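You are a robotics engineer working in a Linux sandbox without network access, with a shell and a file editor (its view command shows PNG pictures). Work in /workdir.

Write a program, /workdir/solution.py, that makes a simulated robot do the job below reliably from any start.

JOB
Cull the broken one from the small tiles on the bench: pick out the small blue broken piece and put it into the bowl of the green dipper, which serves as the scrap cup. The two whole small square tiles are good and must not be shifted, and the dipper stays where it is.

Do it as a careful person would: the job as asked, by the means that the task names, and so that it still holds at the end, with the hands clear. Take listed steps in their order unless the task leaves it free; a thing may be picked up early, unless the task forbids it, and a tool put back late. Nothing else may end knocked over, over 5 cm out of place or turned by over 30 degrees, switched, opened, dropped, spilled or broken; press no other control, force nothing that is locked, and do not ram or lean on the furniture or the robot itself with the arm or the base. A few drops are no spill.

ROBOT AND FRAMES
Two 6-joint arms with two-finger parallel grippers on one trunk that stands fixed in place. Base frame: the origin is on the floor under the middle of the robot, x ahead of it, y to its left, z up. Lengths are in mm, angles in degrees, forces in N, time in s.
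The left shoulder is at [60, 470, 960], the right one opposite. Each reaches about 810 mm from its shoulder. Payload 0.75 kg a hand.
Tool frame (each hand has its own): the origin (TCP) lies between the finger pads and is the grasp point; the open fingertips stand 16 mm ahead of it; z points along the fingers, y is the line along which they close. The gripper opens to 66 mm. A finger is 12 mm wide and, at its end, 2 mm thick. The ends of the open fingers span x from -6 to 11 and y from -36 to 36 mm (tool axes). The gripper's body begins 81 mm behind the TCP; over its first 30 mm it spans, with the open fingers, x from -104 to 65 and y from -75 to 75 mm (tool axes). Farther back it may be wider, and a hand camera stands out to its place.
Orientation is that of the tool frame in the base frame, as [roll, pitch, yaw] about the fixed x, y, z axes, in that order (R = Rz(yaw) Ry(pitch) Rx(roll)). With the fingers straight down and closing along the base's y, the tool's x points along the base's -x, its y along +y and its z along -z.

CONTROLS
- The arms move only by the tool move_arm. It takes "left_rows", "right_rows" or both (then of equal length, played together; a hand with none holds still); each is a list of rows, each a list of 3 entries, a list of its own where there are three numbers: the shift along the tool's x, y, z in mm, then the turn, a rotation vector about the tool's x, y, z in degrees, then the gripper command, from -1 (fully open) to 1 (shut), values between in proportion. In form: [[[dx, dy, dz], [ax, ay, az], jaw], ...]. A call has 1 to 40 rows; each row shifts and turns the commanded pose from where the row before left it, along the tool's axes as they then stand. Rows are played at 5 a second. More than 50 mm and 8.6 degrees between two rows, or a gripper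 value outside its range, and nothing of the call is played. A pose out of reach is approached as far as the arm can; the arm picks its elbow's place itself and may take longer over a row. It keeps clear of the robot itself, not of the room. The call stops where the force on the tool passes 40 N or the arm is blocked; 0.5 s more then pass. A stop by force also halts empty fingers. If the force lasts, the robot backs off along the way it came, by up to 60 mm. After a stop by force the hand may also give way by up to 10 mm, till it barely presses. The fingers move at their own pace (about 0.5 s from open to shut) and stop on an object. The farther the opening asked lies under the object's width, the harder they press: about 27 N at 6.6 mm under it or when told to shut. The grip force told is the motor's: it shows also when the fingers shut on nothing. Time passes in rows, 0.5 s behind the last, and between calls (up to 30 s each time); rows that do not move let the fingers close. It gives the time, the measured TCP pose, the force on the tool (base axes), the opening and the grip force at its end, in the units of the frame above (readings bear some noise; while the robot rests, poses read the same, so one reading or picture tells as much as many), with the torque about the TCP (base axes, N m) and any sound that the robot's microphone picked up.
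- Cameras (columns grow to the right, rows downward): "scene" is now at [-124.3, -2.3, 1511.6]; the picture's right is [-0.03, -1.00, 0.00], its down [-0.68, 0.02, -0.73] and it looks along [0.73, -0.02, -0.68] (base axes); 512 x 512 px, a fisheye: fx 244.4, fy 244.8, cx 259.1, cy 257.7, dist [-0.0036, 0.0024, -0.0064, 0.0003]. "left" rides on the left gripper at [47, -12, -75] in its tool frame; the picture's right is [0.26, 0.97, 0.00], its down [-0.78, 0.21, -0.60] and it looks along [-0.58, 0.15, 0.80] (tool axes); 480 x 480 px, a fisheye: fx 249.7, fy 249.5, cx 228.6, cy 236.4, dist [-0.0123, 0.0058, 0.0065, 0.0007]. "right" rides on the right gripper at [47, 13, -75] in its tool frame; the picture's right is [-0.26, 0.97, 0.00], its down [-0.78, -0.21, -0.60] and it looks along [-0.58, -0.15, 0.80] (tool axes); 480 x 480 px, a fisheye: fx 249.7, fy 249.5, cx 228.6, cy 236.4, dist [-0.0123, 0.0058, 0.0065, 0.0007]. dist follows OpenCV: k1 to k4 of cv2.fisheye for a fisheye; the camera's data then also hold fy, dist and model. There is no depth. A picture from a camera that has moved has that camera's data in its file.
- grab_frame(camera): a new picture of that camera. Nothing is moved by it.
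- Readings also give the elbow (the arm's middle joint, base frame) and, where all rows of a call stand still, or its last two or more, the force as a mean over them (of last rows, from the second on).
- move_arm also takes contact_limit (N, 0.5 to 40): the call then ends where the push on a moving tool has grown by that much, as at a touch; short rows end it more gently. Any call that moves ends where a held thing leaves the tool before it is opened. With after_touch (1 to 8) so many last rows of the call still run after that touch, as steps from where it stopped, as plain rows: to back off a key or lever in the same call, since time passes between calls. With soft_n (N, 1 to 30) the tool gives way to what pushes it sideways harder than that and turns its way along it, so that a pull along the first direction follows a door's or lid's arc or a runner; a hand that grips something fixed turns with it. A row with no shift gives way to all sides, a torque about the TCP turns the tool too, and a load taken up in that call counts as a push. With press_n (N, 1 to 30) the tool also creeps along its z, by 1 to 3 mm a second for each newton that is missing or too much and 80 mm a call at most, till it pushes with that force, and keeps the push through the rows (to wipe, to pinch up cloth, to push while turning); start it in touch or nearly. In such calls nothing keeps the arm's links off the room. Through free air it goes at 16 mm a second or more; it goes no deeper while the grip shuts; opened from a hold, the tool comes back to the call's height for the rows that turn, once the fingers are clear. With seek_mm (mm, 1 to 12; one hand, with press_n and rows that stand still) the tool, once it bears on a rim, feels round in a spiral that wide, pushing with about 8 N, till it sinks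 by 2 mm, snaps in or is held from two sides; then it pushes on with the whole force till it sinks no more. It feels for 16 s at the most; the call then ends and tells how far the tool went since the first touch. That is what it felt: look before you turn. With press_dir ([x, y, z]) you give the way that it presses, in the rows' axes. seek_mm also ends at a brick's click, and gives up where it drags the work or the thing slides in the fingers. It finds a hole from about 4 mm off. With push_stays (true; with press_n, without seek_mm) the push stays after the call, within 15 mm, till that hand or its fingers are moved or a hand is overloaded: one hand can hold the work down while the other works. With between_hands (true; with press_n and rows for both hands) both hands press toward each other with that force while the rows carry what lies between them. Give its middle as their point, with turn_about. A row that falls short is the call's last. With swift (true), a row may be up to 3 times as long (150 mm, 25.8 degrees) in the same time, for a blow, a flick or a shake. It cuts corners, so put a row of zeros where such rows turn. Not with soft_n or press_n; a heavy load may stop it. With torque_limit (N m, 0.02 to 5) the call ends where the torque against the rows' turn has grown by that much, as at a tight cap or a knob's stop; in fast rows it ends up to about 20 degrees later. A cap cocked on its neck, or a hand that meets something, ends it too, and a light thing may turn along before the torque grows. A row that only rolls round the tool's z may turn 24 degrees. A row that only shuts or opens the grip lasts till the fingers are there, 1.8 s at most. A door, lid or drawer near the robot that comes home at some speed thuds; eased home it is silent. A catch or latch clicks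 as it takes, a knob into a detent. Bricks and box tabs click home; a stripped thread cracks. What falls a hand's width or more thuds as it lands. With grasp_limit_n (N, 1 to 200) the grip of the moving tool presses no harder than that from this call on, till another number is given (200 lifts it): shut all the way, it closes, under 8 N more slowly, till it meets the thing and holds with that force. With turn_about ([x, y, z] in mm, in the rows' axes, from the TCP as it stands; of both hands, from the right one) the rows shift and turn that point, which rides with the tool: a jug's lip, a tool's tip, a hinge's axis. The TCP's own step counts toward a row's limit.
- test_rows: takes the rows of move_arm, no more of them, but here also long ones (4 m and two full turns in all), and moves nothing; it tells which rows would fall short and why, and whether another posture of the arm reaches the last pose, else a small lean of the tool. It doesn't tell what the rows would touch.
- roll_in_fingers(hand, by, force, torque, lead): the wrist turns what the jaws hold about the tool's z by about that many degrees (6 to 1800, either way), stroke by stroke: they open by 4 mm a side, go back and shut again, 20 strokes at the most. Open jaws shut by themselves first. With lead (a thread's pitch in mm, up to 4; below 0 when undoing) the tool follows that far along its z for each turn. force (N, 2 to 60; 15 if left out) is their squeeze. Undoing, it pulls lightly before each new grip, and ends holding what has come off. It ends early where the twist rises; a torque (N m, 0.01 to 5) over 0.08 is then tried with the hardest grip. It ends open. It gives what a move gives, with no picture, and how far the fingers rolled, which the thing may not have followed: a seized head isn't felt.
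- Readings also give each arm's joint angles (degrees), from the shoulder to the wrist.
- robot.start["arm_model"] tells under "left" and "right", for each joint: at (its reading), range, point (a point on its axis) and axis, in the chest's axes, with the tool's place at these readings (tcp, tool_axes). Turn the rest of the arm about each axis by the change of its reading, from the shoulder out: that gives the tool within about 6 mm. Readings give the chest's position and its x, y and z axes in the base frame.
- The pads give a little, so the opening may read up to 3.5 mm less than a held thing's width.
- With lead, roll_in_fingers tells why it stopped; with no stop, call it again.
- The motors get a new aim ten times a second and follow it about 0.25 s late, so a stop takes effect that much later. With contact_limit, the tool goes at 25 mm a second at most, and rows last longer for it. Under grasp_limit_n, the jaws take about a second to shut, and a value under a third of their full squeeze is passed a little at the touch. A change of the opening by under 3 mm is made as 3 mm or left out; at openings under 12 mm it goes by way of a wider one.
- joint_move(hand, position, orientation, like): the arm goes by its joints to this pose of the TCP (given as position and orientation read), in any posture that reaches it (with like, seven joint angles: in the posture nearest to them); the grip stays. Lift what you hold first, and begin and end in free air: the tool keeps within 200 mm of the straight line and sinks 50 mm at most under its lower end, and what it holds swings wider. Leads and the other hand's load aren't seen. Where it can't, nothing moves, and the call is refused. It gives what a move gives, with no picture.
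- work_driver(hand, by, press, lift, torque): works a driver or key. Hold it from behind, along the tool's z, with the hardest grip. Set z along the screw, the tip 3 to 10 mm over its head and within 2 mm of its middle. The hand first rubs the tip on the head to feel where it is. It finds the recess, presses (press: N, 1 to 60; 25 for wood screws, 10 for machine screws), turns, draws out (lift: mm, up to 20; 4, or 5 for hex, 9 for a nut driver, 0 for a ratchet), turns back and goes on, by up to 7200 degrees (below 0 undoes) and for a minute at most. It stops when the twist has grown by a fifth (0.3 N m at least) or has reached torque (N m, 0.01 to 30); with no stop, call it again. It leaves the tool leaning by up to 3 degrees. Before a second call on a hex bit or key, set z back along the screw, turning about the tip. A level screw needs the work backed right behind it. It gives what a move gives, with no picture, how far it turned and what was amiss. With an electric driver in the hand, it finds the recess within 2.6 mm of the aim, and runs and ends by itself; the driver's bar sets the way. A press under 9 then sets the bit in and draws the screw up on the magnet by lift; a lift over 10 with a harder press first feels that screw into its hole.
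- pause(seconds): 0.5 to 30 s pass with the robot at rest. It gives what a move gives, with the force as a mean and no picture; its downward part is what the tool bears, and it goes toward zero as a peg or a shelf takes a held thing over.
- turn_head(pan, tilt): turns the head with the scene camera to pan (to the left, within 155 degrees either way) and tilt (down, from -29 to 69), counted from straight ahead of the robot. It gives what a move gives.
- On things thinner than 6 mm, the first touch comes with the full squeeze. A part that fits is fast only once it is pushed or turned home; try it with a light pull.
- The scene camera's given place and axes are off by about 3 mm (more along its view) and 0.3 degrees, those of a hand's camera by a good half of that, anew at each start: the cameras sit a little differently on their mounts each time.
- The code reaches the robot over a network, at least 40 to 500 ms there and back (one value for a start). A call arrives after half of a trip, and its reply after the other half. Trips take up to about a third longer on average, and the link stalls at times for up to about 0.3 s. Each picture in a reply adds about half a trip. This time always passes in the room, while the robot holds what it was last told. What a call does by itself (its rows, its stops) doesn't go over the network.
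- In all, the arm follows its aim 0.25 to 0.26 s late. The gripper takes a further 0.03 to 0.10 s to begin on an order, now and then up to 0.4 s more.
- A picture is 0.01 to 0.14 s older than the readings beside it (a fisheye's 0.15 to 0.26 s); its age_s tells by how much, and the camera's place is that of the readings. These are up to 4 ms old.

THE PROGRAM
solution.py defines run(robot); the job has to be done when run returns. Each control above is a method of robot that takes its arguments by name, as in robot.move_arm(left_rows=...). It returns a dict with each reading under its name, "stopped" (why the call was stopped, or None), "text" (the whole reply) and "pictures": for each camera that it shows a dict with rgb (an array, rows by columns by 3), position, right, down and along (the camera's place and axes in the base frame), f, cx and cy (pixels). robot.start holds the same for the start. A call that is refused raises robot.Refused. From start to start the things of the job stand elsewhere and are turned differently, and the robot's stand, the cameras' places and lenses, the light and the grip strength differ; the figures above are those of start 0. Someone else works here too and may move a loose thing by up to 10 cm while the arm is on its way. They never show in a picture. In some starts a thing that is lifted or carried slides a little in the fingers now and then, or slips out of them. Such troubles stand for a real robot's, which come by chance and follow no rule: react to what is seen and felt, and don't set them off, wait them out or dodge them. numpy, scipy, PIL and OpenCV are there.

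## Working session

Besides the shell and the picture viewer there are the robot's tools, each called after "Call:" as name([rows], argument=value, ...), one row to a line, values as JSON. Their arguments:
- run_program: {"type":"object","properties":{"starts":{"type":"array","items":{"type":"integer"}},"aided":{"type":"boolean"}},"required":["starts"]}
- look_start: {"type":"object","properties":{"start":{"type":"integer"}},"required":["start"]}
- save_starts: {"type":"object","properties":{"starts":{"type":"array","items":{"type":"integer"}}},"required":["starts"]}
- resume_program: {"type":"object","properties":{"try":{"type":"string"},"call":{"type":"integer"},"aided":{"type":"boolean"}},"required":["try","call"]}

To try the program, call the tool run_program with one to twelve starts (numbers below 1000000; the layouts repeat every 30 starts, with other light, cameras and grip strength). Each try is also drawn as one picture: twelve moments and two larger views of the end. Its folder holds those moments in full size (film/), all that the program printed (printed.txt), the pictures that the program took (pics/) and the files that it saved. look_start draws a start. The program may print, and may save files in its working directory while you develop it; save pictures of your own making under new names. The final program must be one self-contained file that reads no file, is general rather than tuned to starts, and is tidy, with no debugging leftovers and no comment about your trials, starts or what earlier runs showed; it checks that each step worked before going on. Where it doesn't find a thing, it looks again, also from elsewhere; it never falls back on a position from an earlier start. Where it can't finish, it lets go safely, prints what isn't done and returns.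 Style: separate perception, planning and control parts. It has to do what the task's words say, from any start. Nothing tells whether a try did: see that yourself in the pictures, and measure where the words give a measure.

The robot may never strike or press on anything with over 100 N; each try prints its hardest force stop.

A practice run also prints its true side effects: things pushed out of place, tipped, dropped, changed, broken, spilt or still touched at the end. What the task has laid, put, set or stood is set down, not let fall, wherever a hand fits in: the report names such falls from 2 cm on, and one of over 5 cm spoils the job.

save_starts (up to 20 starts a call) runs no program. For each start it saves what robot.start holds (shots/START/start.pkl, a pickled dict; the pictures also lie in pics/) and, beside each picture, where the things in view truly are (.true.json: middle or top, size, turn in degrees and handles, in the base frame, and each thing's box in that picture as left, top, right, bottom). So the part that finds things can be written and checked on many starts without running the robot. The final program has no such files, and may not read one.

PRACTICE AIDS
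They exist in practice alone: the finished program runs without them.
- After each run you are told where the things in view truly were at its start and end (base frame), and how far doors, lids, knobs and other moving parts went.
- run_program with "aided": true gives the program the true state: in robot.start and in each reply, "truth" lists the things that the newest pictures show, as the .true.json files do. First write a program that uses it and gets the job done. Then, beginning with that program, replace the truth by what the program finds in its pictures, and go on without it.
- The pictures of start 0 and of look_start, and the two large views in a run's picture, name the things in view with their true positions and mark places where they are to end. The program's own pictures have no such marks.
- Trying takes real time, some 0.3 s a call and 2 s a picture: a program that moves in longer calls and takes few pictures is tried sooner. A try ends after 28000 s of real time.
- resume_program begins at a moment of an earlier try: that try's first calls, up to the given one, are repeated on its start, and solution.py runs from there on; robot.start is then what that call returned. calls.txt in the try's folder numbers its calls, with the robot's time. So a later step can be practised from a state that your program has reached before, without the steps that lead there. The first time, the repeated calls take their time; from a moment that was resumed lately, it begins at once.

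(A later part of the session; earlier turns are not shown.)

```bash
cd /workdir/dev; cat p2_plan.py
```

```text
# ----------------------------------------------------------------------------------
# Planning
# ----------------------------------------------------------------------------------

LOOKING_Z = 975.0
HANDOVER_Z = 995.0
TRAVEL_Z = 1020.0
FACE_OPENING = 52.0
NARROW_OPENING = 34.0
RELEASE_PLAY = 7.0
TIP_CLEARANCE = 6.0
FLOOR_GAP = 6.0
LEAST_DEPTH = 1.0  # of the piece's centre under the bowl's mouth when it is let go
LEAST_ROOM = 3.0  # at the bowl's rim
BODY_ROOM = 21.0
FOREARM_ROOM = 62.0
ROOM_IN_RESERVE = 18.0
LEAST_SPARE = 9.0  # of the arm's reach
EASY_SPARE = 26.0  # with less, the joints' friction reads as a large force on the tool
DETOUR_COST = 120.0  # of a grip from which the piece has to be laid down and taken again

# Where the fingers can span the lying piece: the middle, the heading of the gap between them, the width.
SHORT_SPAN = (10.0, 4.2, 0), 0.0, 43.6  # from the long side to the blunt corner
LONG_SPAN = (-2.8, 7.7, 0), 1.7, 50.0  # from end to end

# The hand behind its fingers, in the tool frame: knuckles, rail, camera and the box opposite.
HAND_BODY = np.array([(0, y, -45) for y in (-58, 58)]
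                     + list(itertools.product((-20, 20), (-76, -38, 0, 38, 76), (-73, -105)))
                     + list(itertools.product((65,), (-20, 20), (-70, -100)))
                     + list(itertools.product((-104, -65), (-22, 22), (-85, -130))), float)


class Surroundings:
    """What the arms keep clear of, as upright blocks with rounded corners."""

    # Each block: x, y, half length, half width, heading, corner radius, top.
    BENCH = np.array([(0, 0, 2000, 2000, 0, 0, BENCH_Z)])
    # Measured from the middle of the stacked tiles.
    WORKPLACE = np.array([
        (0, 0, 50, 50, 0, 0, TILES_Z),                       # the tiles
        (288, -5, 164, 328, 0, 0, 974),                      # the upturned tray
        (250, -40, 0, 0, 0, 170, 998),                       # the lid on it
        (110, -67, 125, 13, 1.13, 0, 1015),                  # the stick on the lid
        (330, 100, 160, 400, 0, 0, 1050),                    # the things farther back
        (33, 577, 0, 0, 0, 210, 997),                        # the basin
        (-25, 404, 55, 5, -0.17, 12, 1068),                  # its handle
        (-62, 430, 0, 0, 0, 16, 1091)])                      # the ladle in it

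    def __init__(self):
        self.tiles = None
        self.blocks = self.fixed = self.BENCH

    def place_tiles(self, tiles):
        self.tiles = tiles
        self.blocks = self.fixed = np.vstack([self.BENCH, self.WORKPLACE + np.r_[tiles[:2], np.zeros(5)]])

    def place_dipper(self, bowl):
        belly, lean = transform(bowl, -BELLY_DEPTH * UP), bowl[:3, 2] * (1, 1, 0)
        handle = belly + 85 * unit(lean)
        self.blocks = np.vstack([
            self.fixed,
            (*belly[:2], 0, 0, 0, BOWL_RADIUS + 3, bowl[2, 3] + MOUTH_RADIUS * np.linalg.norm(lean)),
            (*handle[:2], 60, 14, np.arctan2(lean[1], lean[0]), 0, BENCH_Z + 40)])

    def clearance(self, points, first_block=0):
        """How far each point is from the nearest block."""
        x, y, length, width, heading, radius, top = self.blocks[first_block:].T
        local = ((points[:, :1] - x) + 1j * (points[:, 1:2] - y)) * np.exp(-1j * heading)
        beside = self._outside(np.abs(local.real) - length, np.abs(local.imag) - width) - radius
        return self._outside(beside, points[:, 2:] - top).min(1)

    @staticmethod
    def _outside(a, b):
        return np.hypot(np.maximum(a, 0), np.maximum(b, 0)) + np.minimum(np.maximum(a, b), 0)


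class Kinematics:
    """Tells how comfortably an arm, elbow up, reaches a pose of its tool."""

    def __init__(self, model, chest, surroundings):
        shoulder, elbow, wrist = np.array(model["point"])[[1, 3, 5]]
        self.surroundings = surroundings
        self.shoulder = shoulder + chest
        self.side = np.sign(shoulder[1])
        self.upper = np.linalg.norm(elbow - shoulder)
        self.fore = np.linalg.norm(wrist - elbow)
        self.hand = np.linalg.norm(model["tcp"] - wrist)

    def _links(self, tool):
        """From shoulder to wrist, the elbow's axis, and the forearm's direction."""
        to_wrist = tool[:3, 3] - self.hand * tool[:3, 2] - self.shoulder
        span, across = np.linalg.norm(to_wrist), unit(np.cross(UP, to_wrist))
        cosine = min((span ** 2 + self.fore ** 2 - self.upper ** 2) / (2 * span * self.fore), 1)
        forearm = (cosine * to_wrist + np.sqrt(1 - cosine ** 2) * np.cross(across, to_wrist)) / span
        return to_wrist, across, forearm

    def posture(self, tool):
        """Reach to spare in mm, and the wrist's twist, bend and roll in degrees."""
        to_wrist, across, forearm = self._links(tool)
        hinge = unit(np.cross(forearm, tool[:3, 2]))
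        twist = np.arctan2(np.cross(across, hinge) @ forearm, across @ hinge)
        roll = np.arctan2(np.cross(hinge, tool[:3, 1]) @ tool[:3, 2], hinge @ tool[:3, 1])
        bend = angle_between(forearm, tool[:3, 2])
        return (self.upper + self.fore - np.linalg.norm(to_wrist), *np.degrees([twist, bend, roll]))

    def elevation(self, tool):
        """The upper arm's angle above the level."""
        to_wrist, across, forearm = self._links(tool)
        upper = to_wrist - self.fore * forearm
        return np.arctan2(upper[2], upper @ np.cross(across, UP))

    def swung(self, tool, angle):
        """Where the tool gets to if the shoulder alone raises the arm by this angle."""
        return make_pose(turn(-angle * self._links(tool)[1]), self.shoulder) @ nudged(tool, -self.shoulder)

    def shoulder_torque(self, tool, force, moment):
        """The torque in N m with which this load on the tool would raise the arm."""
        return -(np.cross(tool[:3, 3] - self.shoulder, force) / 1000 + moment) @ self._links(tool)[1]

    def room(self, tool):
        """How much more room than they need the hand's body and the forearm have."""
        to_wrist, _, forearm = self._links(tool)
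        along = self.shoulder + to_wrist - np.linspace(0, self.fore, 16)[:, None] * forearm
        return (self.surroundings.clearance(transform(tool, HAND_BODY)).min() - BODY_ROOM,
                self.surroundings.clearance(along).min() - FOREARM_ROOM)

    def passes(self, poses):
        """Whether the arm gets through these poses, if need be with less room than it likes."""
        return all(min(self.room(pose)) > -ROOM_IN_RESERVE for pose in poses)

    def margins(self, tool, spare_wanted):
        """How far the pose is from each of the arm's limits and from the things around."""
        spare, twist, bend, roll = self.posture(tool)
        return np.r_[spare - spare_wanted, 75 - abs(twist), bend - 22, 118 - bend, 160 - abs(roll),
                     self.room(tool)]

    def strain(self, tool, spare_wanted=25):
        """Zero for a pose well within reach and clear of things, growing with what it lacks."""
        return np.maximum(-self.margins(tool, spare_wanted), 0).sum()

    def awkwardness(self, tool):
        """By how many degrees the wrist leaves the range where it can follow any small correction."""
        _, twist, bend, roll = self.posture(tool)
        return np.maximum([abs(twist) - 50, 42 - bend, abs(roll) - 135], 0)

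    def within_reach(self, tool, spare=EASY_SPARE):
        """The pose, drawn towards the shoulder if the arm would have less reach to spare."""
        to_wrist = self._links(tool)[0]
        excess = np.linalg.norm(to_wrist) - (self.upper + self.fore - spare)
        return nudged(tool, -unit(to_wrist) * max(excess, 0))

    def turning_points(self, start, goal):
        """Poses on the way that keep the wrist from rolling through its end stop."""
        first, last = self.posture(start)[3], self.posture(goal)[3]
        if abs(last - first) < 120:
            return []
        z = unit(start[:3, 2] + goal[:3, 2])
        middle = make_pose(axes_from(z, start[:3, 0]), (start[:3, 3] + goal[:3, 3]) / 2)
        roll = np.radians((first + last) / 2 - self.posture(middle)[3])
        return [nudged(middle, rotation=z * roll)]

    def path(self, start, goals, pace):
        """Poses at most pace mm apart that lead through the goals, easing off at each."""
        poses = []
        for goal in goals:
            shift, swing = (goal - start)[:3, 3], turn_between(start, goal)
            count = max(distance(start, goal) / pace, degrees_between(start, goal) / 8)
            share = np.linspace(0, 1, int(np.ceil(1.25 * count)) + 2)[1:]
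            share -= 0.25 * np.sin(2 * np.pi * share) / (2 * np.pi)
            spare = np.clip(min(self.posture(start)[0], self.posture(goal)[0]), LEAST_SPARE, EASY_SPARE)
            poses += [self.within_reach(nudged(start, shift * s, swing * s), spare) for s in share]
            start = poses[-1]
        return poses

    def outward(self, place):
        """The level direction from the shoulder to a place."""
        return unit((place - self.shoulder) * (1, 1, 0))

    def leaning(self, place, lean, roll):
        """Tool axes that lean away from the shoulder; unrolled, the camera is on the near side."""
        outward = self.outward(place)
        return axes_from(outward * np.sin(lean) - UP * np.cos(lean), -outward) @ turn(UP * roll)

    def parking_pose(self):
        return make_pose(axes_from(-UP, -AHEAD), (280, 270 * self.side, 1140))


@dataclass
class Grip:
    """How the fingers take the piece, in the piece's frame."""
    pose: np.ndarray  # of the tool
    closing: np.ndarray  # the direction along which they close
    width: float  # of the piece between them
    opening: float  # before they close

    @property
    def by_faces(self):
        return self.closing[2] != 0

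    def seated(self, held):
        """The piece's pose in the tool frame once the pads have squared and centred it."""
        closing = held[:3, :3] @ self.closing
        held = nudged(held, rotation=turn_onto(closing, LEFT * np.sign(closing[1])))
        across = transform(held, PIECE_CORNERS)[:, 1]
        return nudged(held, -LEFT * (across.min() + across.max()) / 2)


def backed_off(tool, gap):
    return nudged(tool, -gap * tool[:3, 2])


def raised_to(tool, z):
    return nudged(tool, UP * max(z - tool[2, 3], 0))


def finger_points(opening):
    """Points along the edges of both fingers, in the tool frame."""
    back = np.arange(0, 72, 3.0)
    half_width, thickness = finger_section(back)
    return np.vstack([np.column_stack([PAD_X + edge * half_width,
                                       side * (opening / 2 + outer * thickness),
                                       FINGER_TIP - back])
                      for side in (-1, 1) for edge in (-1, 1) for outer in (0, 1)])


def edge_grip(face, camera_side, lean, slant, span=SHORT_SPAN):
    """On two edges of the piece that lies with this face up, the fingertips just short of the other."""
    middle, heading, width = span
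    z = np.array([-np.sin(lean), 0, -face * np.cos(lean)])
    axes = turn(UP * heading)
    rotation = axes @ turn(AHEAD * face * slant) @ axes_from(z, AHEAD * camera_side)
    # A slanted hand also steps to the side that its body leans to, as far as the opening lets it.
    middle = middle - axes[:, 1] * np.sign(slant) * ((FULL_OPENING - width) / 2 - TIP_CLEARANCE)
    pose = make_pose(rotation, middle - rotation @ (PAD_X, 0, FINGER_TIP - 6))
    lowest = (transform(pose, finger_points(FULL_OPENING))[:, 2] * face).min()
    pose = nudged(pose, UP * face * (TIP_CLEARANCE - PIECE_THICKNESS / 2 - lowest))
    return Grip(pose, axes[:, 1], width, FULL_OPENING)


def face_grip(camera_side, heading=np.radians(14), opening=FACE_OPENING):
    """On both faces, from the wide end, the fingertips just short of the centre of mass."""
    z = np.array([np.cos(heading), np.sin(heading), 0])
    rotation = axes_from(z, np.cross(UP, z) * camera_side)
    pose = make_pose(rotation, (0, 1, 0) - rotation @ (PAD_X, 0, FINGER_TIP + 5))
    return Grip(pose, UP, PIECE_THICKNESS, opening)


def cheapest(options):
    """The best of options that each begin with their cost."""
    return min(options, key=lambda option: option[0])


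def plan_route(kinematics, start, goal, held):
    """Poses that lead up, across and down, just high enough to pass over everything, or None."""
    tips = finger_points(FULL_OPENING)[::24]
    if held is not None:
        tips = np.vstack([tips, transform(held, PIECE_CORNERS)])
    options = []
    for z in np.arange(TRAVEL_Z, 1200, 25):
        first, last = (kinematics.within_reach(raised_to(end, z)) for end in (start, goal))
        stops = [first, *kinematics.turning_points(first, last), last]
        room = min(min(*kinematics.room(pose), kinematics.surroundings.clearance(transform(pose, tips)).min() - 25)
                   for pose in kinematics.path(stops[0], stops[1:], 25))
        options.append((0.05 * z - min(room, 10), stops + [goal]))
        if room > 10:
            break
    route = cheapest(options)[1]
    return route if kinematics.passes(kinematics.path(route[0], route[1:], 25)) else None


def plan_viewpoint(kinematics, place, look=0):
    """The cost of a tool pose from which the hand's camera looks down on a place, and the pose.

    Each further look prefers another side for the camera.
    """
    sides = (LEFT * kinematics.side, -AHEAD, -LEFT * kinematics.side)
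    options = []
    for lean, side, rise in itertools.product(np.radians(np.arange(15, 56, 5)), range(3), (0, 25, 50, 75)):
        z = kinematics.leaning(place, lean, 0)[:, 2]
        tool = make_pose(axes_from(z, sides[side]), place + z * (LOOKING_Z + rise - place[2]) / z[2])
        options.append((kinematics.strain(tool) + 10 * lean + 0.2 * rise + 12 * (side != look % 3), tool))
    return cheapest(options)


def plan_overviews(kinematics):
    """Tool poses from which the hand's camera sees much of the bench."""
    rotation = axes_from(0.35 * AHEAD - UP, LEFT * kinematics.side)
    return [make_pose(rotation, (470, y * kinematics.side, 1130)) for y in (130, 0)]


def plan_bowl_views(kinematics, bowl):
    """The cost of two tool poses side by side that see into the bowl past the fingers, and the poses."""
    sights = 210 * unit([(-0.12, across * kinematics.side, 1) for across in (0.45, -0.33)])
    options = []
    for lean, roll in itertools.product(np.radians(np.arange(0, 51, 10)), np.radians(np.arange(-150, 151, 30))):
        rotation = kinematics.leaning(bowl[:3, 3], lean, roll)
        tools = [make_pose(rotation, bowl[:3, 3] - rotation @ (sight + CAMERA)) for sight in sights]
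        slant = angle_between(-rotation @ sights.sum(0), bowl[:3, 2])
        low = max(990 - min(tool[2, 3] for tool in tools), 0)
        options.append((sum(map(kinematics.strain, tools)) + low + 25 * slant + 4 * abs(roll), tools))
    return cheapest(options)


def leaves_room_for_taker(held, degrees_to_spare=0):
    """Whether a hand that holds the piece so by its edges stays clear of the wide end."""
    return abs(held[1, 0]) < 0.5 and np.degrees(np.arcsin(held[2, 0])) < 3 - degrees_to_spare


def possible_grips(piece):
    """Each grip from above with its cost: by the edges if the piece lies, by the faces if it stands."""
    if abs(piece[2, 2]) > 0.7:
        spans = (SHORT_SPAN, LONG_SPAN)
        for camera_side, lean, slant, span in itertools.product((-1, 1), range(-45, 46, 5), (-5, 0, 5), spans):
            grip = edge_grip(np.sign(piece[2, 2]), camera_side, *np.radians([lean, slant]), span)
            detour = not leaves_room_for_taker(np.linalg.inv(grip.pose), 15)
            yield abs(lean - 15) + abs(slant) + DETOUR_COST * detour + 40 * (span is LONG_SPAN), grip
    else:
        openings = (FACE_OPENING, NARROW_OPENING)
        for camera_side, heading, opening in itertools.product((-1, 1), range(0, 360, 10), openings):
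            grip = face_grip(camera_side, np.radians(heading), opening)
            lean = np.degrees(angle_between((piece @ grip.pose)[:3, 2], -UP))
            if lean < 50:
                yield (lean + FACE_OPENING - opening) / 2 + np.ptp(PIECE_CORNERS @ grip.pose[:3, 0]), grip


def plan_pick(kinematics, piece, failed=()):
    """The cost and the grip for lifting the piece from where it rests, unlike the failed tool poses."""
    piece, options = levelled(piece), []
    for cost, grip in possible_grips(piece):
        tool = piece @ grip.pose
        strain = kinematics.strain(tool, 35) + kinematics.strain(backed_off(tool, 45), 35)
        fingers = transform(tool, finger_points(grip.opening))
        cramp = max(-kinematics.surroundings.clearance(fingers, 1).min(), 0)
        repeats = sum(distance(tool, each) < 30 and degrees_between(tool, each) < 12 for each in failed)
        roll = abs(kinematics.posture(tool)[3])
        options.append((cost + 3 * strain + 3 * cramp + 30 * repeats + roll / 10, grip))
    return cheapest(options)


def plan_laying_down(kinematics, picker, held, grip):
    """A tool pose that leaves the piece flat on a clear spot, where the picker can take it again."""
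    surroundings = kinematics.surroundings
    spots = list(itertools.product(surroundings.tiles[0] + np.arange(-30, 50, 25), range(-270, 131, 20)))
    outline = np.vstack([transform(held, PIECE_CORNERS), finger_points(grip.opening)[::5]])
    # Set down aslant, the piece sinks onto a face when the fingers open.
    if grip.by_faces:
        downs = [(0, (0, side * 0.7, 1)) for side in (-1, 1)]
    else:
        downs = [(abs(tilt), turn(LEFT * np.radians(tilt)) @ held[:3, 2] * np.sign(held[2, 2]))
                 for tilt in (-22, 0, 22)]
    options = []
    for (cost, down), yaw in itertools.product(downs, np.radians(np.arange(0, 360, 24))):
        rotation = turn(UP * yaw) @ turn(turn_onto(down, -UP))
        piece = make_pose(rotation) @ held
        face = np.sign(piece[2, 2])
        flat = turn(turn_onto(face * piece[:3, 2], UP)) @ piece[:3, :3]
        height = BENCH_Z + 3 - transform(piece, PIECE_CORNERS)[:, 2].min()
        taking = edge_grip(face, 1, np.radians(25), 0).pose
        for x, y in spots:
            tool = make_pose(rotation, (x - piece[0, 3], y - piece[1, 3], height))
            spot = make_pose(flat, (x, y, BENCH_Z + PIECE_THICKNESS / 2))
            cramp = max(15 - surroundings.clearance(transform(tool, outline), 1).min(), 0)
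            far = max(25 - picker.posture(spot @ taking)[0], 0)
            options.append((cost + 8 * cramp + 6 * kinematics.strain(tool, 15) + 2 * far, tool, spot))
    options.sort(key=lambda option: option[0])
    return cheapest((cost + plan_pick(picker, spot)[0], tool) for cost, tool, spot in options[:25])[1]


def room_for_fingers(rim, opening):
    """How far each point of the rim (in the tool frame) is from the outside of the fingers."""
    half_width, thickness = finger_section(np.maximum(FINGER_TIP - rim[:, 2], 0))
    beyond = np.column_stack([np.abs(rim[:, 0] - PAD_X) - half_width,
                              np.abs(rim[:, 1]) - opening / 2 - thickness, rim[:, 2] - FINGER_TIP])
    return np.linalg.norm(np.maximum(beyond, 0), axis=1) + np.minimum(beyond[:, :2].max(1), 0)


def room_for_corners(corners, way):
    """How far each corner (in the bowl's frame) passes inside the rim on its way in."""
    crossing = (corners - corners[:, 2:] * way / way[2])[:, :2]
    slant = unit(crossing) @ way[:2] / way[2]
    return (MOUTH_RADIUS - np.linalg.norm(crossing, axis=1)) / np.hypot(1, slant)


def floor_gap(points):
    """How far each point (in the bowl's frame) is from the floor and the lower wall."""
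    section = np.column_stack([np.hypot(points[:, 0], points[:, 1]), points[:, 2]])
    inward = unit(np.diff(BOWL_INSIDE, axis=0))[:, ::-1] * (1, -1)
    gap = ((section[:, None] - BOWL_INSIDE[1:]) * inward).sum(2).min(1)
    return np.maximum(gap, points[:, 2] + 25)


@dataclass
class Lowering:
    """Where the tool lets go, the straight way there, the piece's depth and its room at the rim."""
    tool: np.ndarray
    way: np.ndarray
    depth: float
    room: float
    cost: float = 0.0
    parameters: np.ndarray = None

    def short_of(self, gap):
        return nudged(self.tool, -gap * self.way)

    def will_do(self, reserve=0.0):
        return min(self.depth - LEAST_DEPTH, self.room - LEAST_ROOM) > reserve


def plan_lowering(kinematics, bowl, held, width, earlier=None, rotation=None):
    """A deep and roomy place in the bowl, or None.

    With an earlier plan, the new one keeps near it; with a rotation too, the tool
    keeps these axes and the earlier way.
    """
    corners = transform(held, PIECE_CORNERS)
    to_bowl, outward = np.linalg.inv(bowl), kinematics.outward(bowl[:3, 3])
    sideways = unit(np.cross(UP, bowl[:3, 2]))
    belly = transform(bowl, -BELLY_DEPTH * UP)
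    free = rotation is None

    # x: the piece's place in the bowl, the room left, the tool's lean and roll, the way's lean.
    def lowering(x):
        if free:
            axes = axes_from(np.array([x[4], x[5], -60]), -outward) @ turn(UP * x[6] / 60)
            way = axes @ unit([x[7], x[8], 60])
        else:
            axes, way = rotation, earlier.way
        tool = make_pose(axes, transform(bowl, x[:3]) - axes @ held[:3, 3])
        return Lowering(tool, way, -bowl[2, :3] @ x[:3], x[3])

    def margins(x):
        plan = lowering(x)
        inside = to_bowl @ plan.tool
        placed = transform(inside, corners)
        rim = transform(np.linalg.inv(inside), RIM)
        passing = np.vstack([rim + gap * plan.way @ plan.tool[:3, :3] for gap in (0, 25)])
        values = [room_for_fingers(passing, width + RELEASE_PLAY) - plan.room,
                  room_for_corners(placed, plan.way @ bowl[:3, :3]) - plan.room,
                  floor_gap(placed) - FLOOR_GAP]
        if free:
            values += [kinematics.margins(plan.short_of(gap), 22) for gap in (0, 45, 90)]
        return np.concatenate(values)

    def cost(x):
        plan = lowering(x)
        value = 0.1 * min(plan.depth - 12, 0) ** 2 - plan.depth + 0.32 * plan.room ** 2 - 8 * plan.room
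        # The round-bottomed dipper rolls if the piece comes to lie to one side of its handle,
        # and may rock back if the piece stands in line with the handle.
        value += 0.08 * ((transform(bowl, x[:3]) - belly) @ sideways) ** 2
        if free:
            value += 20 * (plan.tool[:3, 1] @ sideways) ** 4
            value += ((x[4:6] - 12 * outward[:2]) ** 2).sum() / 250 + x[6] ** 2 / 6000 + x[7:] @ x[7:] / 100
            # The camera has to see into the mouth all the way.
            camera = transform(to_bowl @ plan.tool, CAMERA)
            value += 60 * max(angle_between(camera, UP) - 0.7, 0) ** 2
        return value

    starts = [np.r_[0, 0, -20, 2, 25 * outward[:2], roll, 0, 0] for roll in (-150, -80, 0, 80, 150)]
    bounds = [(-20, 20), (-20, 20), (-45, 10), (1, 13), (-90, 90), (-90, 90), (-180, 180), (-25, 25), (-25, 25)]
    if not free:
        starts, bounds = [(0, 0, -10, 2), (0, 0, -25, 2)], bounds[:4]
    elif earlier is not None:
        starts = [earlier.parameters, np.r_[0, 0, -20, 2, earlier.parameters[4:7], 0, 0]]
        bounds[6] = earlier.parameters[6] + np.array([-30, 30])
    found = [minimize(cost, x, method="SLSQP", bounds=bounds, constraints={"type": "ineq", "fun": margins},
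                      options={"maxiter": 50, "ftol": 0.01, "eps": 0.02}).x for x in starts]
    x = min(found, key=lambda x: cost(x) - 20 * min(margins(x).min(), 0))
    return replace(lowering(x), cost=cost(x), parameters=x) if margins(x).min() > -2 else None


def plan_takings(kinematics, bowl):
    """The face grips with which the arm gets the piece deep enough into the bowl, each after its cost."""
    plans = [(plan_lowering(kinematics, bowl, np.linalg.inv(grip.pose), grip.width), grip)
             for grip in (face_grip(-1), face_grip(1))]
    return [(plan.cost, grip) for plan, grip in plans if plan and plan.will_do(reserve=1)]


def plan_handover(giver, taker, held, takings):
    """The giving tool's pose and the taking grip: low over the bench and easy for both wrists."""
    along = unit((0, -taker.side, -0.9))
    below = unit(np.cross(along, AHEAD) * -taker.side)
    usual = make_pose(axes_from(below * np.sign(held[2, 2]), along),
                      (giver.surroundings.tiles[0], -20 * taker.side, HANDOVER_Z))
    freedom = Doubt((3, 8, 2), (3, 3, 3), np.eye(3))

    def residuals(x, grip):
        piece = freedom.apply(usual, x)
        giving, taking = piece @ np.linalg.inv(held), piece @ grip.pose
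        margins = np.r_[giver.margins(giving, 30), taker.margins(taking, 45),
                        taker.margins(backed_off(taking, 80), 15)] - 10
        return np.r_[x, np.minimum(margins, 0), giver.awkwardness(giving) / 3, taker.awkwardness(taking) / 2]

    options, higher_and_flatter = [], np.array([0, 0, 10, -7 * taker.side, 0, 0])
    for (cost, grip), start in itertools.product(takings, (np.zeros(6), higher_and_flatter)):
        result = least_squares(residuals, start, args=(grip,), max_nfev=25)
        options.append((cost + result.cost / 5, freedom.apply(usual, result.x) @ np.linalg.inv(held), grip))
    return cheapest(options)[1:]
```

```bash
cd /workdir/dev; cat p3_ctrl.py
```

```text
# ----------------------------------------------------------------------------------
# Control
# ----------------------------------------------------------------------------------

ATTEMPTS = 12
TRIES_WITH_A_GRIP = 3
LEEWAYS = (0, 0, 0.7, 1.4, 2)  # how much more a hand may be off at each try to line it up
SHOULDER_PLAY = np.radians(1.6)  # a rising aim is at least this far ahead before the shoulder follows
CONTACT_TORQUE = 5.6  # N m at the shoulder; its friction alone stays below that


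class Setback(Exception):
    """A step did not work; the job is taken up again from how things stand."""


def require(condition, complaint):
    if not condition:
        raise Setback(complaint)


def sure(sighting, quality=0.5):
    return sighting is not None and sighting.quality >= quality


class Arm:
    """One arm: remembers what it was told, reads where it got to."""

    def __init__(self, robot, name, surroundings):
        self.robot, self.name = robot, name
        self.kinematics = Kinematics(robot.start["arm_model"][name], robot.start["chest position"], surroundings)
        self._read(robot.start)
        self.mount = np.linalg.inv(self.pose) @ View(robot.start["pictures"][name]).pose
        self.aim = self.pose.copy()
        self.jaw = -1.0
        self.grip = None
        self.held = None  # the piece's pose in the tool frame
        self.tries = 0  # to deliver the piece with this grip
        self.way_in = None  # while the hand is in among things: the direction it came in by
        self.opening_in = FULL_OPENING  # and the opening that there is room for
        self.wound_up = False  # a joint has run into its end stop

    def _read(self, reply):
        angles = reply[self.name + "_orientation"]
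        self.pose = make_pose(Rotation.from_euler("xyz", angles, degrees=True).as_matrix(),
                              reply[self.name + "_position"])
        self.opening = reply[self.name + "_width"]
        load = reply[self.name + "_force"], reply[self.name + "_moment"]
        self.bears = self.kinematics.shoulder_torque(self.pose, *load) > CONTACT_TORQUE

    def _play(self, rows):
        for first in range(0, len(rows), 40):
            try:
                reply = self.robot.move_arm(**{self.name + "_rows": rows[first:first + 40]})
                self._read(reply)
                trouble = reply["stopped"]
            except self.robot.Refused as refusal:
                trouble = refusal
            if trouble:
                self.aim = self.pose.copy()
                raise Setback(f"the {self.name} arm was stopped: {trouble}")
        # Rows that the arm could not follow are lost.
        if "out of reach" in reply["text"] or distance(self.aim, self.pose) > 40:
            self.aim = self.pose.copy()
        if "at its end" in reply["text"] and not self.wound_up:
            self.wound_up = True
            raise Setback(f"a joint of the {self.name} arm is at its end")

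    def _still(self, count):
        return [[[0, 0, 0], [0, 0, 0], self.jaw]] * count

    def move(self, *goals, pace=30.0):
        """Go through these poses in straight lines, at most pace mm a row, and come to rest."""
        rows = []
        for pose in self.kinematics.path(self.aim, goals, pace):
            step = np.linalg.inv(self.aim) @ pose
            turned = Rotation.from_matrix(step[:3, :3]).as_rotvec(degrees=True)
            rows.append([step[:3, 3].tolist(), turned.tolist(), self.jaw])
            self.aim = pose
        self._play(rows + self._still(1))

    def travel(self, goal, *onward):
        """Go to a pose over whatever is in the way, gently if the piece is held."""
        route = plan_route(self.kinematics, self.aim, goal, self.held)
        require(route is not None, f"the {self.name} arm has no clear way")
        self.move(*route, *onward, pace=35 if self.held is None else 20)

    def step(self, shift, rotation=(0, 0, 0), pace=10.0):
        """Move by so much. The shoulder's play is taken up first, or the hand would swerve."""
        at, aimed, wanted = map(self.kinematics.elevation, (self.pose, self.aim, nudged(self.aim, shift, rotation)))
        swing = 0
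        if abs(wanted - aimed) > SHOULDER_PLAY / 10:
            swing = max(at + SHOULDER_PLAY - aimed, 0) if wanted > aimed else min(at - aimed, 0)
        ready = self.kinematics.swung(self.aim, swing)
        self.move(ready, nudged(ready, shift, rotation), pace=pace)

    def creep(self, goal, tolerance=1.5, tries=4):
        """Go to a nearby pose slowly, allowing for the way the soft joints trail their aim."""
        for _ in range(tries):
            if distance(self.pose, goal) < tolerance:
                break
            self.step((goal - self.pose)[:3, 3], turn_between(self.pose, goal))
            require(not self.bears, f"the {self.name} hand has come up against something")

    def advance(self, goal):
        """Go on in till level with a pose or in touch, in ever shorter steps, the last ones straight."""
        for _ in range(10):
            rest = (goal - self.pose)[:3, 3]
            if rest @ self.way_in < 1.2 or self.bears:
                break
            self.step(0.6 * rest if rest @ self.way_in > 4 else 2 * self.way_in)

    def set_opening(self, opening):
        self.jaw = float(np.clip(1 - 2 * opening / FULL_OPENING, -1, 1))
        self._play(self._still(3))

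    def take(self, grip, piece):
        """Shut the fingers on the piece, which stands at this pose."""
        held = np.linalg.inv(self.pose) @ piece
        self.set_opening(0)
        require(-5 < self.opening - grip.width < 3, f"the {self.name} hand did not get a proper grip")
        self.grip, self.held, self.tries = grip, grip.seated(held), 0

    def holds(self):
        return self.grip is not None and self.opening > self.grip.width / 2

    def require_hold(self):
        require(self.holds(), f"the piece slipped out of the {self.name} hand")

    def let_go(self):
        self.grip = self.held = None
        self.set_opening(self.opening_in)

    def look(self):
        view = View(self.robot.grab_frame(camera=self.name)["pictures"][self.name], self.opening, self.held)
        self.pose = view.tool = view.pose @ np.linalg.inv(self.mount)
        return view

    def check_hold(self):
        """Make sure that the piece is still held, and see how far it has slid."""
        self.require_hold()
        view = self.look()
        seen = track_held_piece(view)
        if sure(seen, 0.68):
            self.held = view.held = np.linalg.inv(view.tool) @ seen.pose
        return view

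    def back_out(self):
        if self.way_in is not None:
            self.step(-65 * self.way_in, pace=15)
            self.way_in, self.opening_in = None, FULL_OPENING

    def park(self):
        parking = self.kinematics.parking_pose()
        if distance(self.pose, parking) > 30:
            self.travel(parking)

    def unwind(self):
        """Get back to the arm's usual posture, well above everything."""
        self.move(raised_to(self.aim, 1160), pace=20)
        parking = self.kinematics.parking_pose()
        angles = Rotation.from_matrix(parking[:3, :3]).as_euler("xyz", degrees=True)
        try:
            self._read(self.robot.joint_move(
                hand=self.name, position=parking[:3, 3].tolist(), orientation=angles.tolist(),
                like=list(self.robot.start[self.name + "_joint angles"])))
        except self.robot.Refused as refusal:
            raise Setback(f"the {self.name} arm could not be unwound: {refusal}") from None
        self.aim, self.wound_up = self.pose.copy(), False

    def withdraw(self):
        """Get clear of everything and out of the head's sight; a held piece stays over the bench."""
        if not self.holds() and (self.grip is not None or self.opening < self.opening_in - 3):
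            self.let_go()
        self.back_out()
        if self.wound_up:
            self.unwind()
        if self.holds():
            self.move(raised_to(self.aim, TRAVEL_Z + 50), pace=20)
        else:
            self.park()


class Approach:
    """An open hand on its way to a grip on the piece, which it follows with its camera."""

    def __init__(self, arm, grip, piece, track):
        self.arm, self.grip, self.piece, self.track = arm, grip, piece, track
        arm.set_opening(grip.opening)

    def goal(self, gap):
        tool = self.piece @ self.grip.pose
        # Turning the wrist shifts the reading errors, so small turns are left out.
        if degrees_between(tool, self.arm.pose) < (5 if self.grip.by_faces else 2.5):
            tool[:3, :3] = self.arm.pose[:3, :3]
        return backed_off(tool, gap)

    def is_within(self, gap, tolerance):
        """Look again, and tell whether the tool is as near as this to its goal, along its own axes."""
        seen = self.track(self.arm.look(), self.piece)
        require(sure(seen) and distance(seen.pose, self.piece) < 30, "the piece is no longer where it was")
        self.piece = seen.pose
        miss = transform(np.linalg.inv(self.goal(gap)), self.arm.pose[:3, 3])
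        log('      gap', gap, 'miss', miss.round(1))  # DEV
        return (np.abs(miss) < tolerance).all()

    def line_up(self, *gaps):
        """Stop at each of these gaps from the grip, and correct till the fingers are in line."""
        for gap in gaps:
            for leeway in LEEWAYS:
                self.arm.way_in, self.arm.opening_in = self.goal(gap)[:3, 2], self.grip.opening
                self.arm.creep(self.goal(gap))
                if self.is_within(gap, np.add((3.5, 3, 3.5), (gap / 12, gap / 12, gap / 4)) + leeway):
                    break
            else:
                raise Setback(f"the {self.arm.name} hand could not be lined up with the piece")

    def come_down(self):
        """Near what the piece rests on the fingers only go straight in; a miss is put right from higher up."""
        for leeway in LEEWAYS[1:]:
            self.line_up(25, 12)
            self.arm.advance(self.goal(0))
            if self.is_within(0, np.add((6, 6, 3), leeway)) and not self.arm.bears:
                return
            self.arm.step(-25 * self.arm.way_in)
        raise Setback(f"the {self.arm.name} hand did not come down beside the piece")

    def take(self):
        self.arm.take(self.grip, self.piece)


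class Job:
    """The steps of the job, each of which checks its own result."""

    def __init__(self, robot):
        self.robot = robot
        self.surroundings = Surroundings()
        self.arms = [Arm(robot, name, self.surroundings) for name in ("right", "left")]
        self.bowl = None
        self.lifted = False  # the piece has been off the tiles
        self.failed_picks = []  # the tool poses with which the piece could not be lifted
        self.takings = {}  # for each arm, the face grips with which it reaches into the bowl

    def other(self, arm):
        return self.arms[arm is self.arms[0]]

    def holder(self):
        return next((arm for arm in self.arms if arm.holds()), None)

    def movable_arms(self):
        """The arms that may move about: while one holds the piece over the bench, only that one."""
        return self.arms if self.holder() is None else [self.holder()]

    def withdraw(self):
        for arm in sorted(self.arms, key=Arm.holds):
            arm.withdraw()

    def overviews(self):
        """Pictures of the bench: from the head first, then from the hands."""
        for pan, tilt in ((0, 45), (-25, 55), (25, 35)):
            self.robot.turn_head(pan=pan, tilt=tilt)
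            yield View(self.robot.grab_frame(camera="scene")["pictures"]["scene"])
        for arm in self.movable_arms():
            self.other(arm).park()
            for viewpoint in plan_overviews(arm.kinematics):
                arm.travel(viewpoint)
                yield arm.look()

    def search(self, spot, name):
        """The first place that is spotted in the overviews."""
        place = next((place for place in map(spot, self.overviews()) if place is not None), None)
        require(place is not None, f"the {name} is not seen")
        return place

    def survey_bowl(self):
        """Measure the bowl from two sides with a hand's camera; tells whether the piece is in it."""
        upright = make_pose(position=self.search(spot_bowl, "dipper"))
        known = self.bowl if self.bowl is not None and distance(self.bowl, upright) < 30 else upright
        self.surroundings.place_dipper(known)
        _, viewpoints, arm = cheapest((*plan_bowl_views(arm.kinematics, known), arm)
                                      for arm in self.movable_arms())
        self.other(arm).park()
        views = []
        for viewpoint in viewpoints:
            arm.travel(viewpoint)
            views.append(arm.look())
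        seen = find_bowl(views, upright, 25, 22)
        require(sure(seen), "the bowl's mouth cannot be made out")
        self.bowl = seen.pose
        self.surroundings.place_dipper(self.bowl)
        return self.lifted and self.holder() is None and any(piece_in_bowl(view, self.bowl) for view in views)

    def spots_piece_elsewhere(self):
        """Whether the head, with the hands out of its sight, spots the piece away from the bowl."""
        self.withdraw()
        place = spot_piece(next(self.overviews()), 0.1)
        return place is not None and np.linalg.norm((place - self.bowl[:3, 3])[:2]) > 2 * MOUTH_RADIUS

    def track_bowl(self, view, quality):
        """Follow the bowl's place as this hand sees it; its tilt stays as surveyed."""
        seen = find_bowl([view], self.bowl, 12, 2.5)
        require(sure(seen, quality) and distance(seen.pose, self.bowl) < 40, "the bowl is no longer where it was")
        self.bowl = make_pose(self.bowl[:3, :3], seen.pose[:3, 3])

    def view_piece(self, arm, place):
        """The pose of the piece that was spotted at a place, from near by."""
        self.other(arm).park()
        for look in range(3):
            arm.travel(plan_viewpoint(arm.kinematics, place, look + len(self.failed_picks))[1])
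            view = arm.look()
            seen = find_resting_piece(view, place, self.surroundings.tiles)
            if sure(seen, 0.7 - 0.05 * look) and np.linalg.norm((seen.pose[:3, 3] - place)[:2]) < 45:
                return seen.pose
            place = spot_piece(view)
            require(place is not None, "the piece is no longer where it was spotted")
        raise Setback("the piece could not be made out from near by")

    def picking(self, arm, piece):
        """The cost of this arm's lifting the piece, with what follows from it, the grip and the arm."""
        cost, grip = plan_pick(arm.kinematics, piece, self.failed_picks)
        takings = self.takings[arm if grip.by_faces else self.other(arm)]
        return cost + (cheapest(takings)[0] if takings else DETOUR_COST), grip, arm

    def pick(self):
        """Find the piece and lift it with the arm that suits best."""
        self.withdraw()
        place = self.search(spot_piece, "piece")
        viewer = min(self.arms, key=lambda arm: plan_viewpoint(arm.kinematics, place)[0])
        piece = self.view_piece(viewer, place)
        _, grip, arm = cheapest(self.picking(arm, piece) for arm in self.arms)
        if arm is not viewer:
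            piece = self.view_piece(arm, piece[:3, 3])
            _, grip, _ = self.picking(arm, piece)
        tool = piece @ grip.pose
        self.failed_picks.append(tool)  # until it has worked
        require(arm.kinematics.posture(tool)[0] > 0, "the piece is out of reach")
        require(min(arm.kinematics.room(tool)) > -2 * BODY_ROOM, "there is no room for the hand at the piece")
        require(not lies_in_bowl(piece, self.bowl), "the piece seems to be in the bowl already")
        if degrees_between(tool, arm.pose) > 45:
            arm.travel(backed_off(tool, 80))
        approach = Approach(arm, grip, piece, track_resting_piece)
        approach.line_up(45)
        approach.come_down()
        approach.take()
        arm.way_in, self.lifted = -UP, True
        arm.step((-8, 0, 55), pace=20)
        arm.way_in = None
        arm.require_hold()
        self.failed_picks.clear()

    def lay_down(self, arm):
        """Leave the held piece on a clear spot of the bench."""
        picker = next((each for each in self.arms if self.takings.get(self.other(each))), arm)
        tool = plan_laying_down(arm.kinematics, picker.kinematics, arm.held, arm.grip)
        arm.travel(nudged(tool, UP * 40))
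        arm.way_in, arm.opening_in = tool[:3, 2], arm.grip.opening
        arm.advance(tool)
        arm.let_go()
        arm.withdraw()

    def hand_over(self, giver):
        taker = self.other(giver)
        giving, grip = plan_handover(giver.kinematics, taker.kinematics, giver.held, self.takings[taker])
        giver.travel(nudged(giving, UP * 15))
        giver.creep(giving, tolerance=6)
        giver.check_hold()
        piece = giver.pose @ giver.held
        above = piece[:3, 2] * np.sign(piece[2, 2])
        viewpoint = nudged(backed_off(piece @ grip.pose, 85), above * 40)
        taker.travel(backed_off(viewpoint, 60), viewpoint)
        taker.way_in = viewpoint[:3, 2]
        seen = track_piece(taker.look(), piece, 15, 5)
        require(sure(seen), "the taking hand does not see the piece")
        approach = Approach(taker, grip, seen.pose, lambda view, piece: track_piece(view, piece, 5, 3))
        approach.line_up(60, 30, 0)
        approach.take()
        taker.way_in, giver.way_in, giver.opening_in = None, giver.pose[:3, 2], FULL_OPENING
        giver.let_go()
        giver.withdraw()

    def lowering(self, arm, *earlier):
        plan = plan_lowering(arm.kinematics, self.bowl, arm.held, arm.grip.width, *earlier)
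        require(plan is not None, "there is no way into the bowl")
        log('      plan', round(plan.depth, 1), round(plan.parameters[3], 1), np.round(arm.kinematics.posture(plan.tool)), np.round(arm.kinematics.room(plan.tool)))  # DEV
        return plan

    def set_in_bowl(self, arm, plan):
        arm.travel(plan.short_of(95))
        self.track_bowl(arm.check_hold(), 0.25)
        plan = self.lowering(arm, plan)
        arm.way_in, arm.opening_in = plan.way, arm.grip.width + RELEASE_PLAY
        arm.move(plan.short_of(85), pace=20)
        for gap in (70, 45, 20):
            for leeway in LEEWAYS:
                arm.creep(plan.short_of(gap), tries=3)
                self.track_bowl(arm.check_hold(), 0.3)
                plan = self.lowering(arm, plan, arm.pose[:3, :3])
                miss = arm.pose[:3, 3] - plan.short_of(gap)[:3, 3]
                log('      gap', gap, 'miss', (miss @ arm.pose[:3, :3]).round(1))  # DEV
                if np.linalg.norm(np.cross(miss, plan.way)) < 3.5 + leeway:
                    break
            else:
                raise Setback("the piece could not be lined up with the bowl")
        arm.advance(plan.tool)
        find_bowl([arm.look()], self.bowl, 12, 2.5)  # DEV
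        arm.let_go()
        arm.back_out()
        arm.set_opening(FULL_OPENING)
        view = arm.look()
        self.track_bowl(view, 0.3)
        require(piece_in_bowl(view, self.bowl), "the piece is not seen in the bowl")

    def deliver(self):
        """Get the held piece into the bowl, or else lay it down for a better grip."""
        arm = self.holder()
        arm.check_hold()
        arm.tries += 1
        if arm.tries <= TRIES_WITH_A_GRIP:
            if not arm.grip.by_faces and self.takings[self.other(arm)] and leaves_room_for_taker(arm.held):
                self.hand_over(arm)
                arm = self.other(arm)
            plan = arm.grip.by_faces and plan_lowering(arm.kinematics, self.bowl, arm.held, arm.grip.width)
            if plan and plan.will_do():
                self.set_in_bowl(arm, plan)
                return
        self.lay_down(arm)
        raise Setback("the piece had to be laid down, to be taken another way")

    def attempt(self):
        """Do what is left of the job."""
        self.withdraw()
        if self.surroundings.tiles is None:
            self.surroundings.place_tiles(self.search(spot_tiles, "stack of tiles"))
        if self.survey_bowl() and not self.spots_piece_elsewhere():
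            return
        self.takings = {arm: plan_takings(arm.kinematics, self.bowl) for arm in self.arms}
        require(any(self.takings.values()), "neither arm reaches into the bowl")
        if self.holder() is None:
            self.pick()
        self.deliver()
        require(not self.spots_piece_elsewhere(), "the piece is seen outside the bowl")

    def clear_hands(self):
        """Leave the piece on the bench if it is still held, and park both arms."""
        self.withdraw()
        if self.holder() is not None:
            self.lay_down(self.holder())


def succeeds(step, tries):
    for _ in range(tries):
        try:
            step()
            return True
        except Setback as setback:
            print(f"Setback: {setback}.")
    return False


def run(robot):
    job = Job(robot)
    done = succeeds(job.attempt, ATTEMPTS)
    if not succeeds(job.clear_hands, 3):
        print("Not done: the hands could not be brought clear.")
    print("The broken piece lies in the dipper's bowl." if done
          else "Not done: the broken piece is not in the dipper's bowl.")
```

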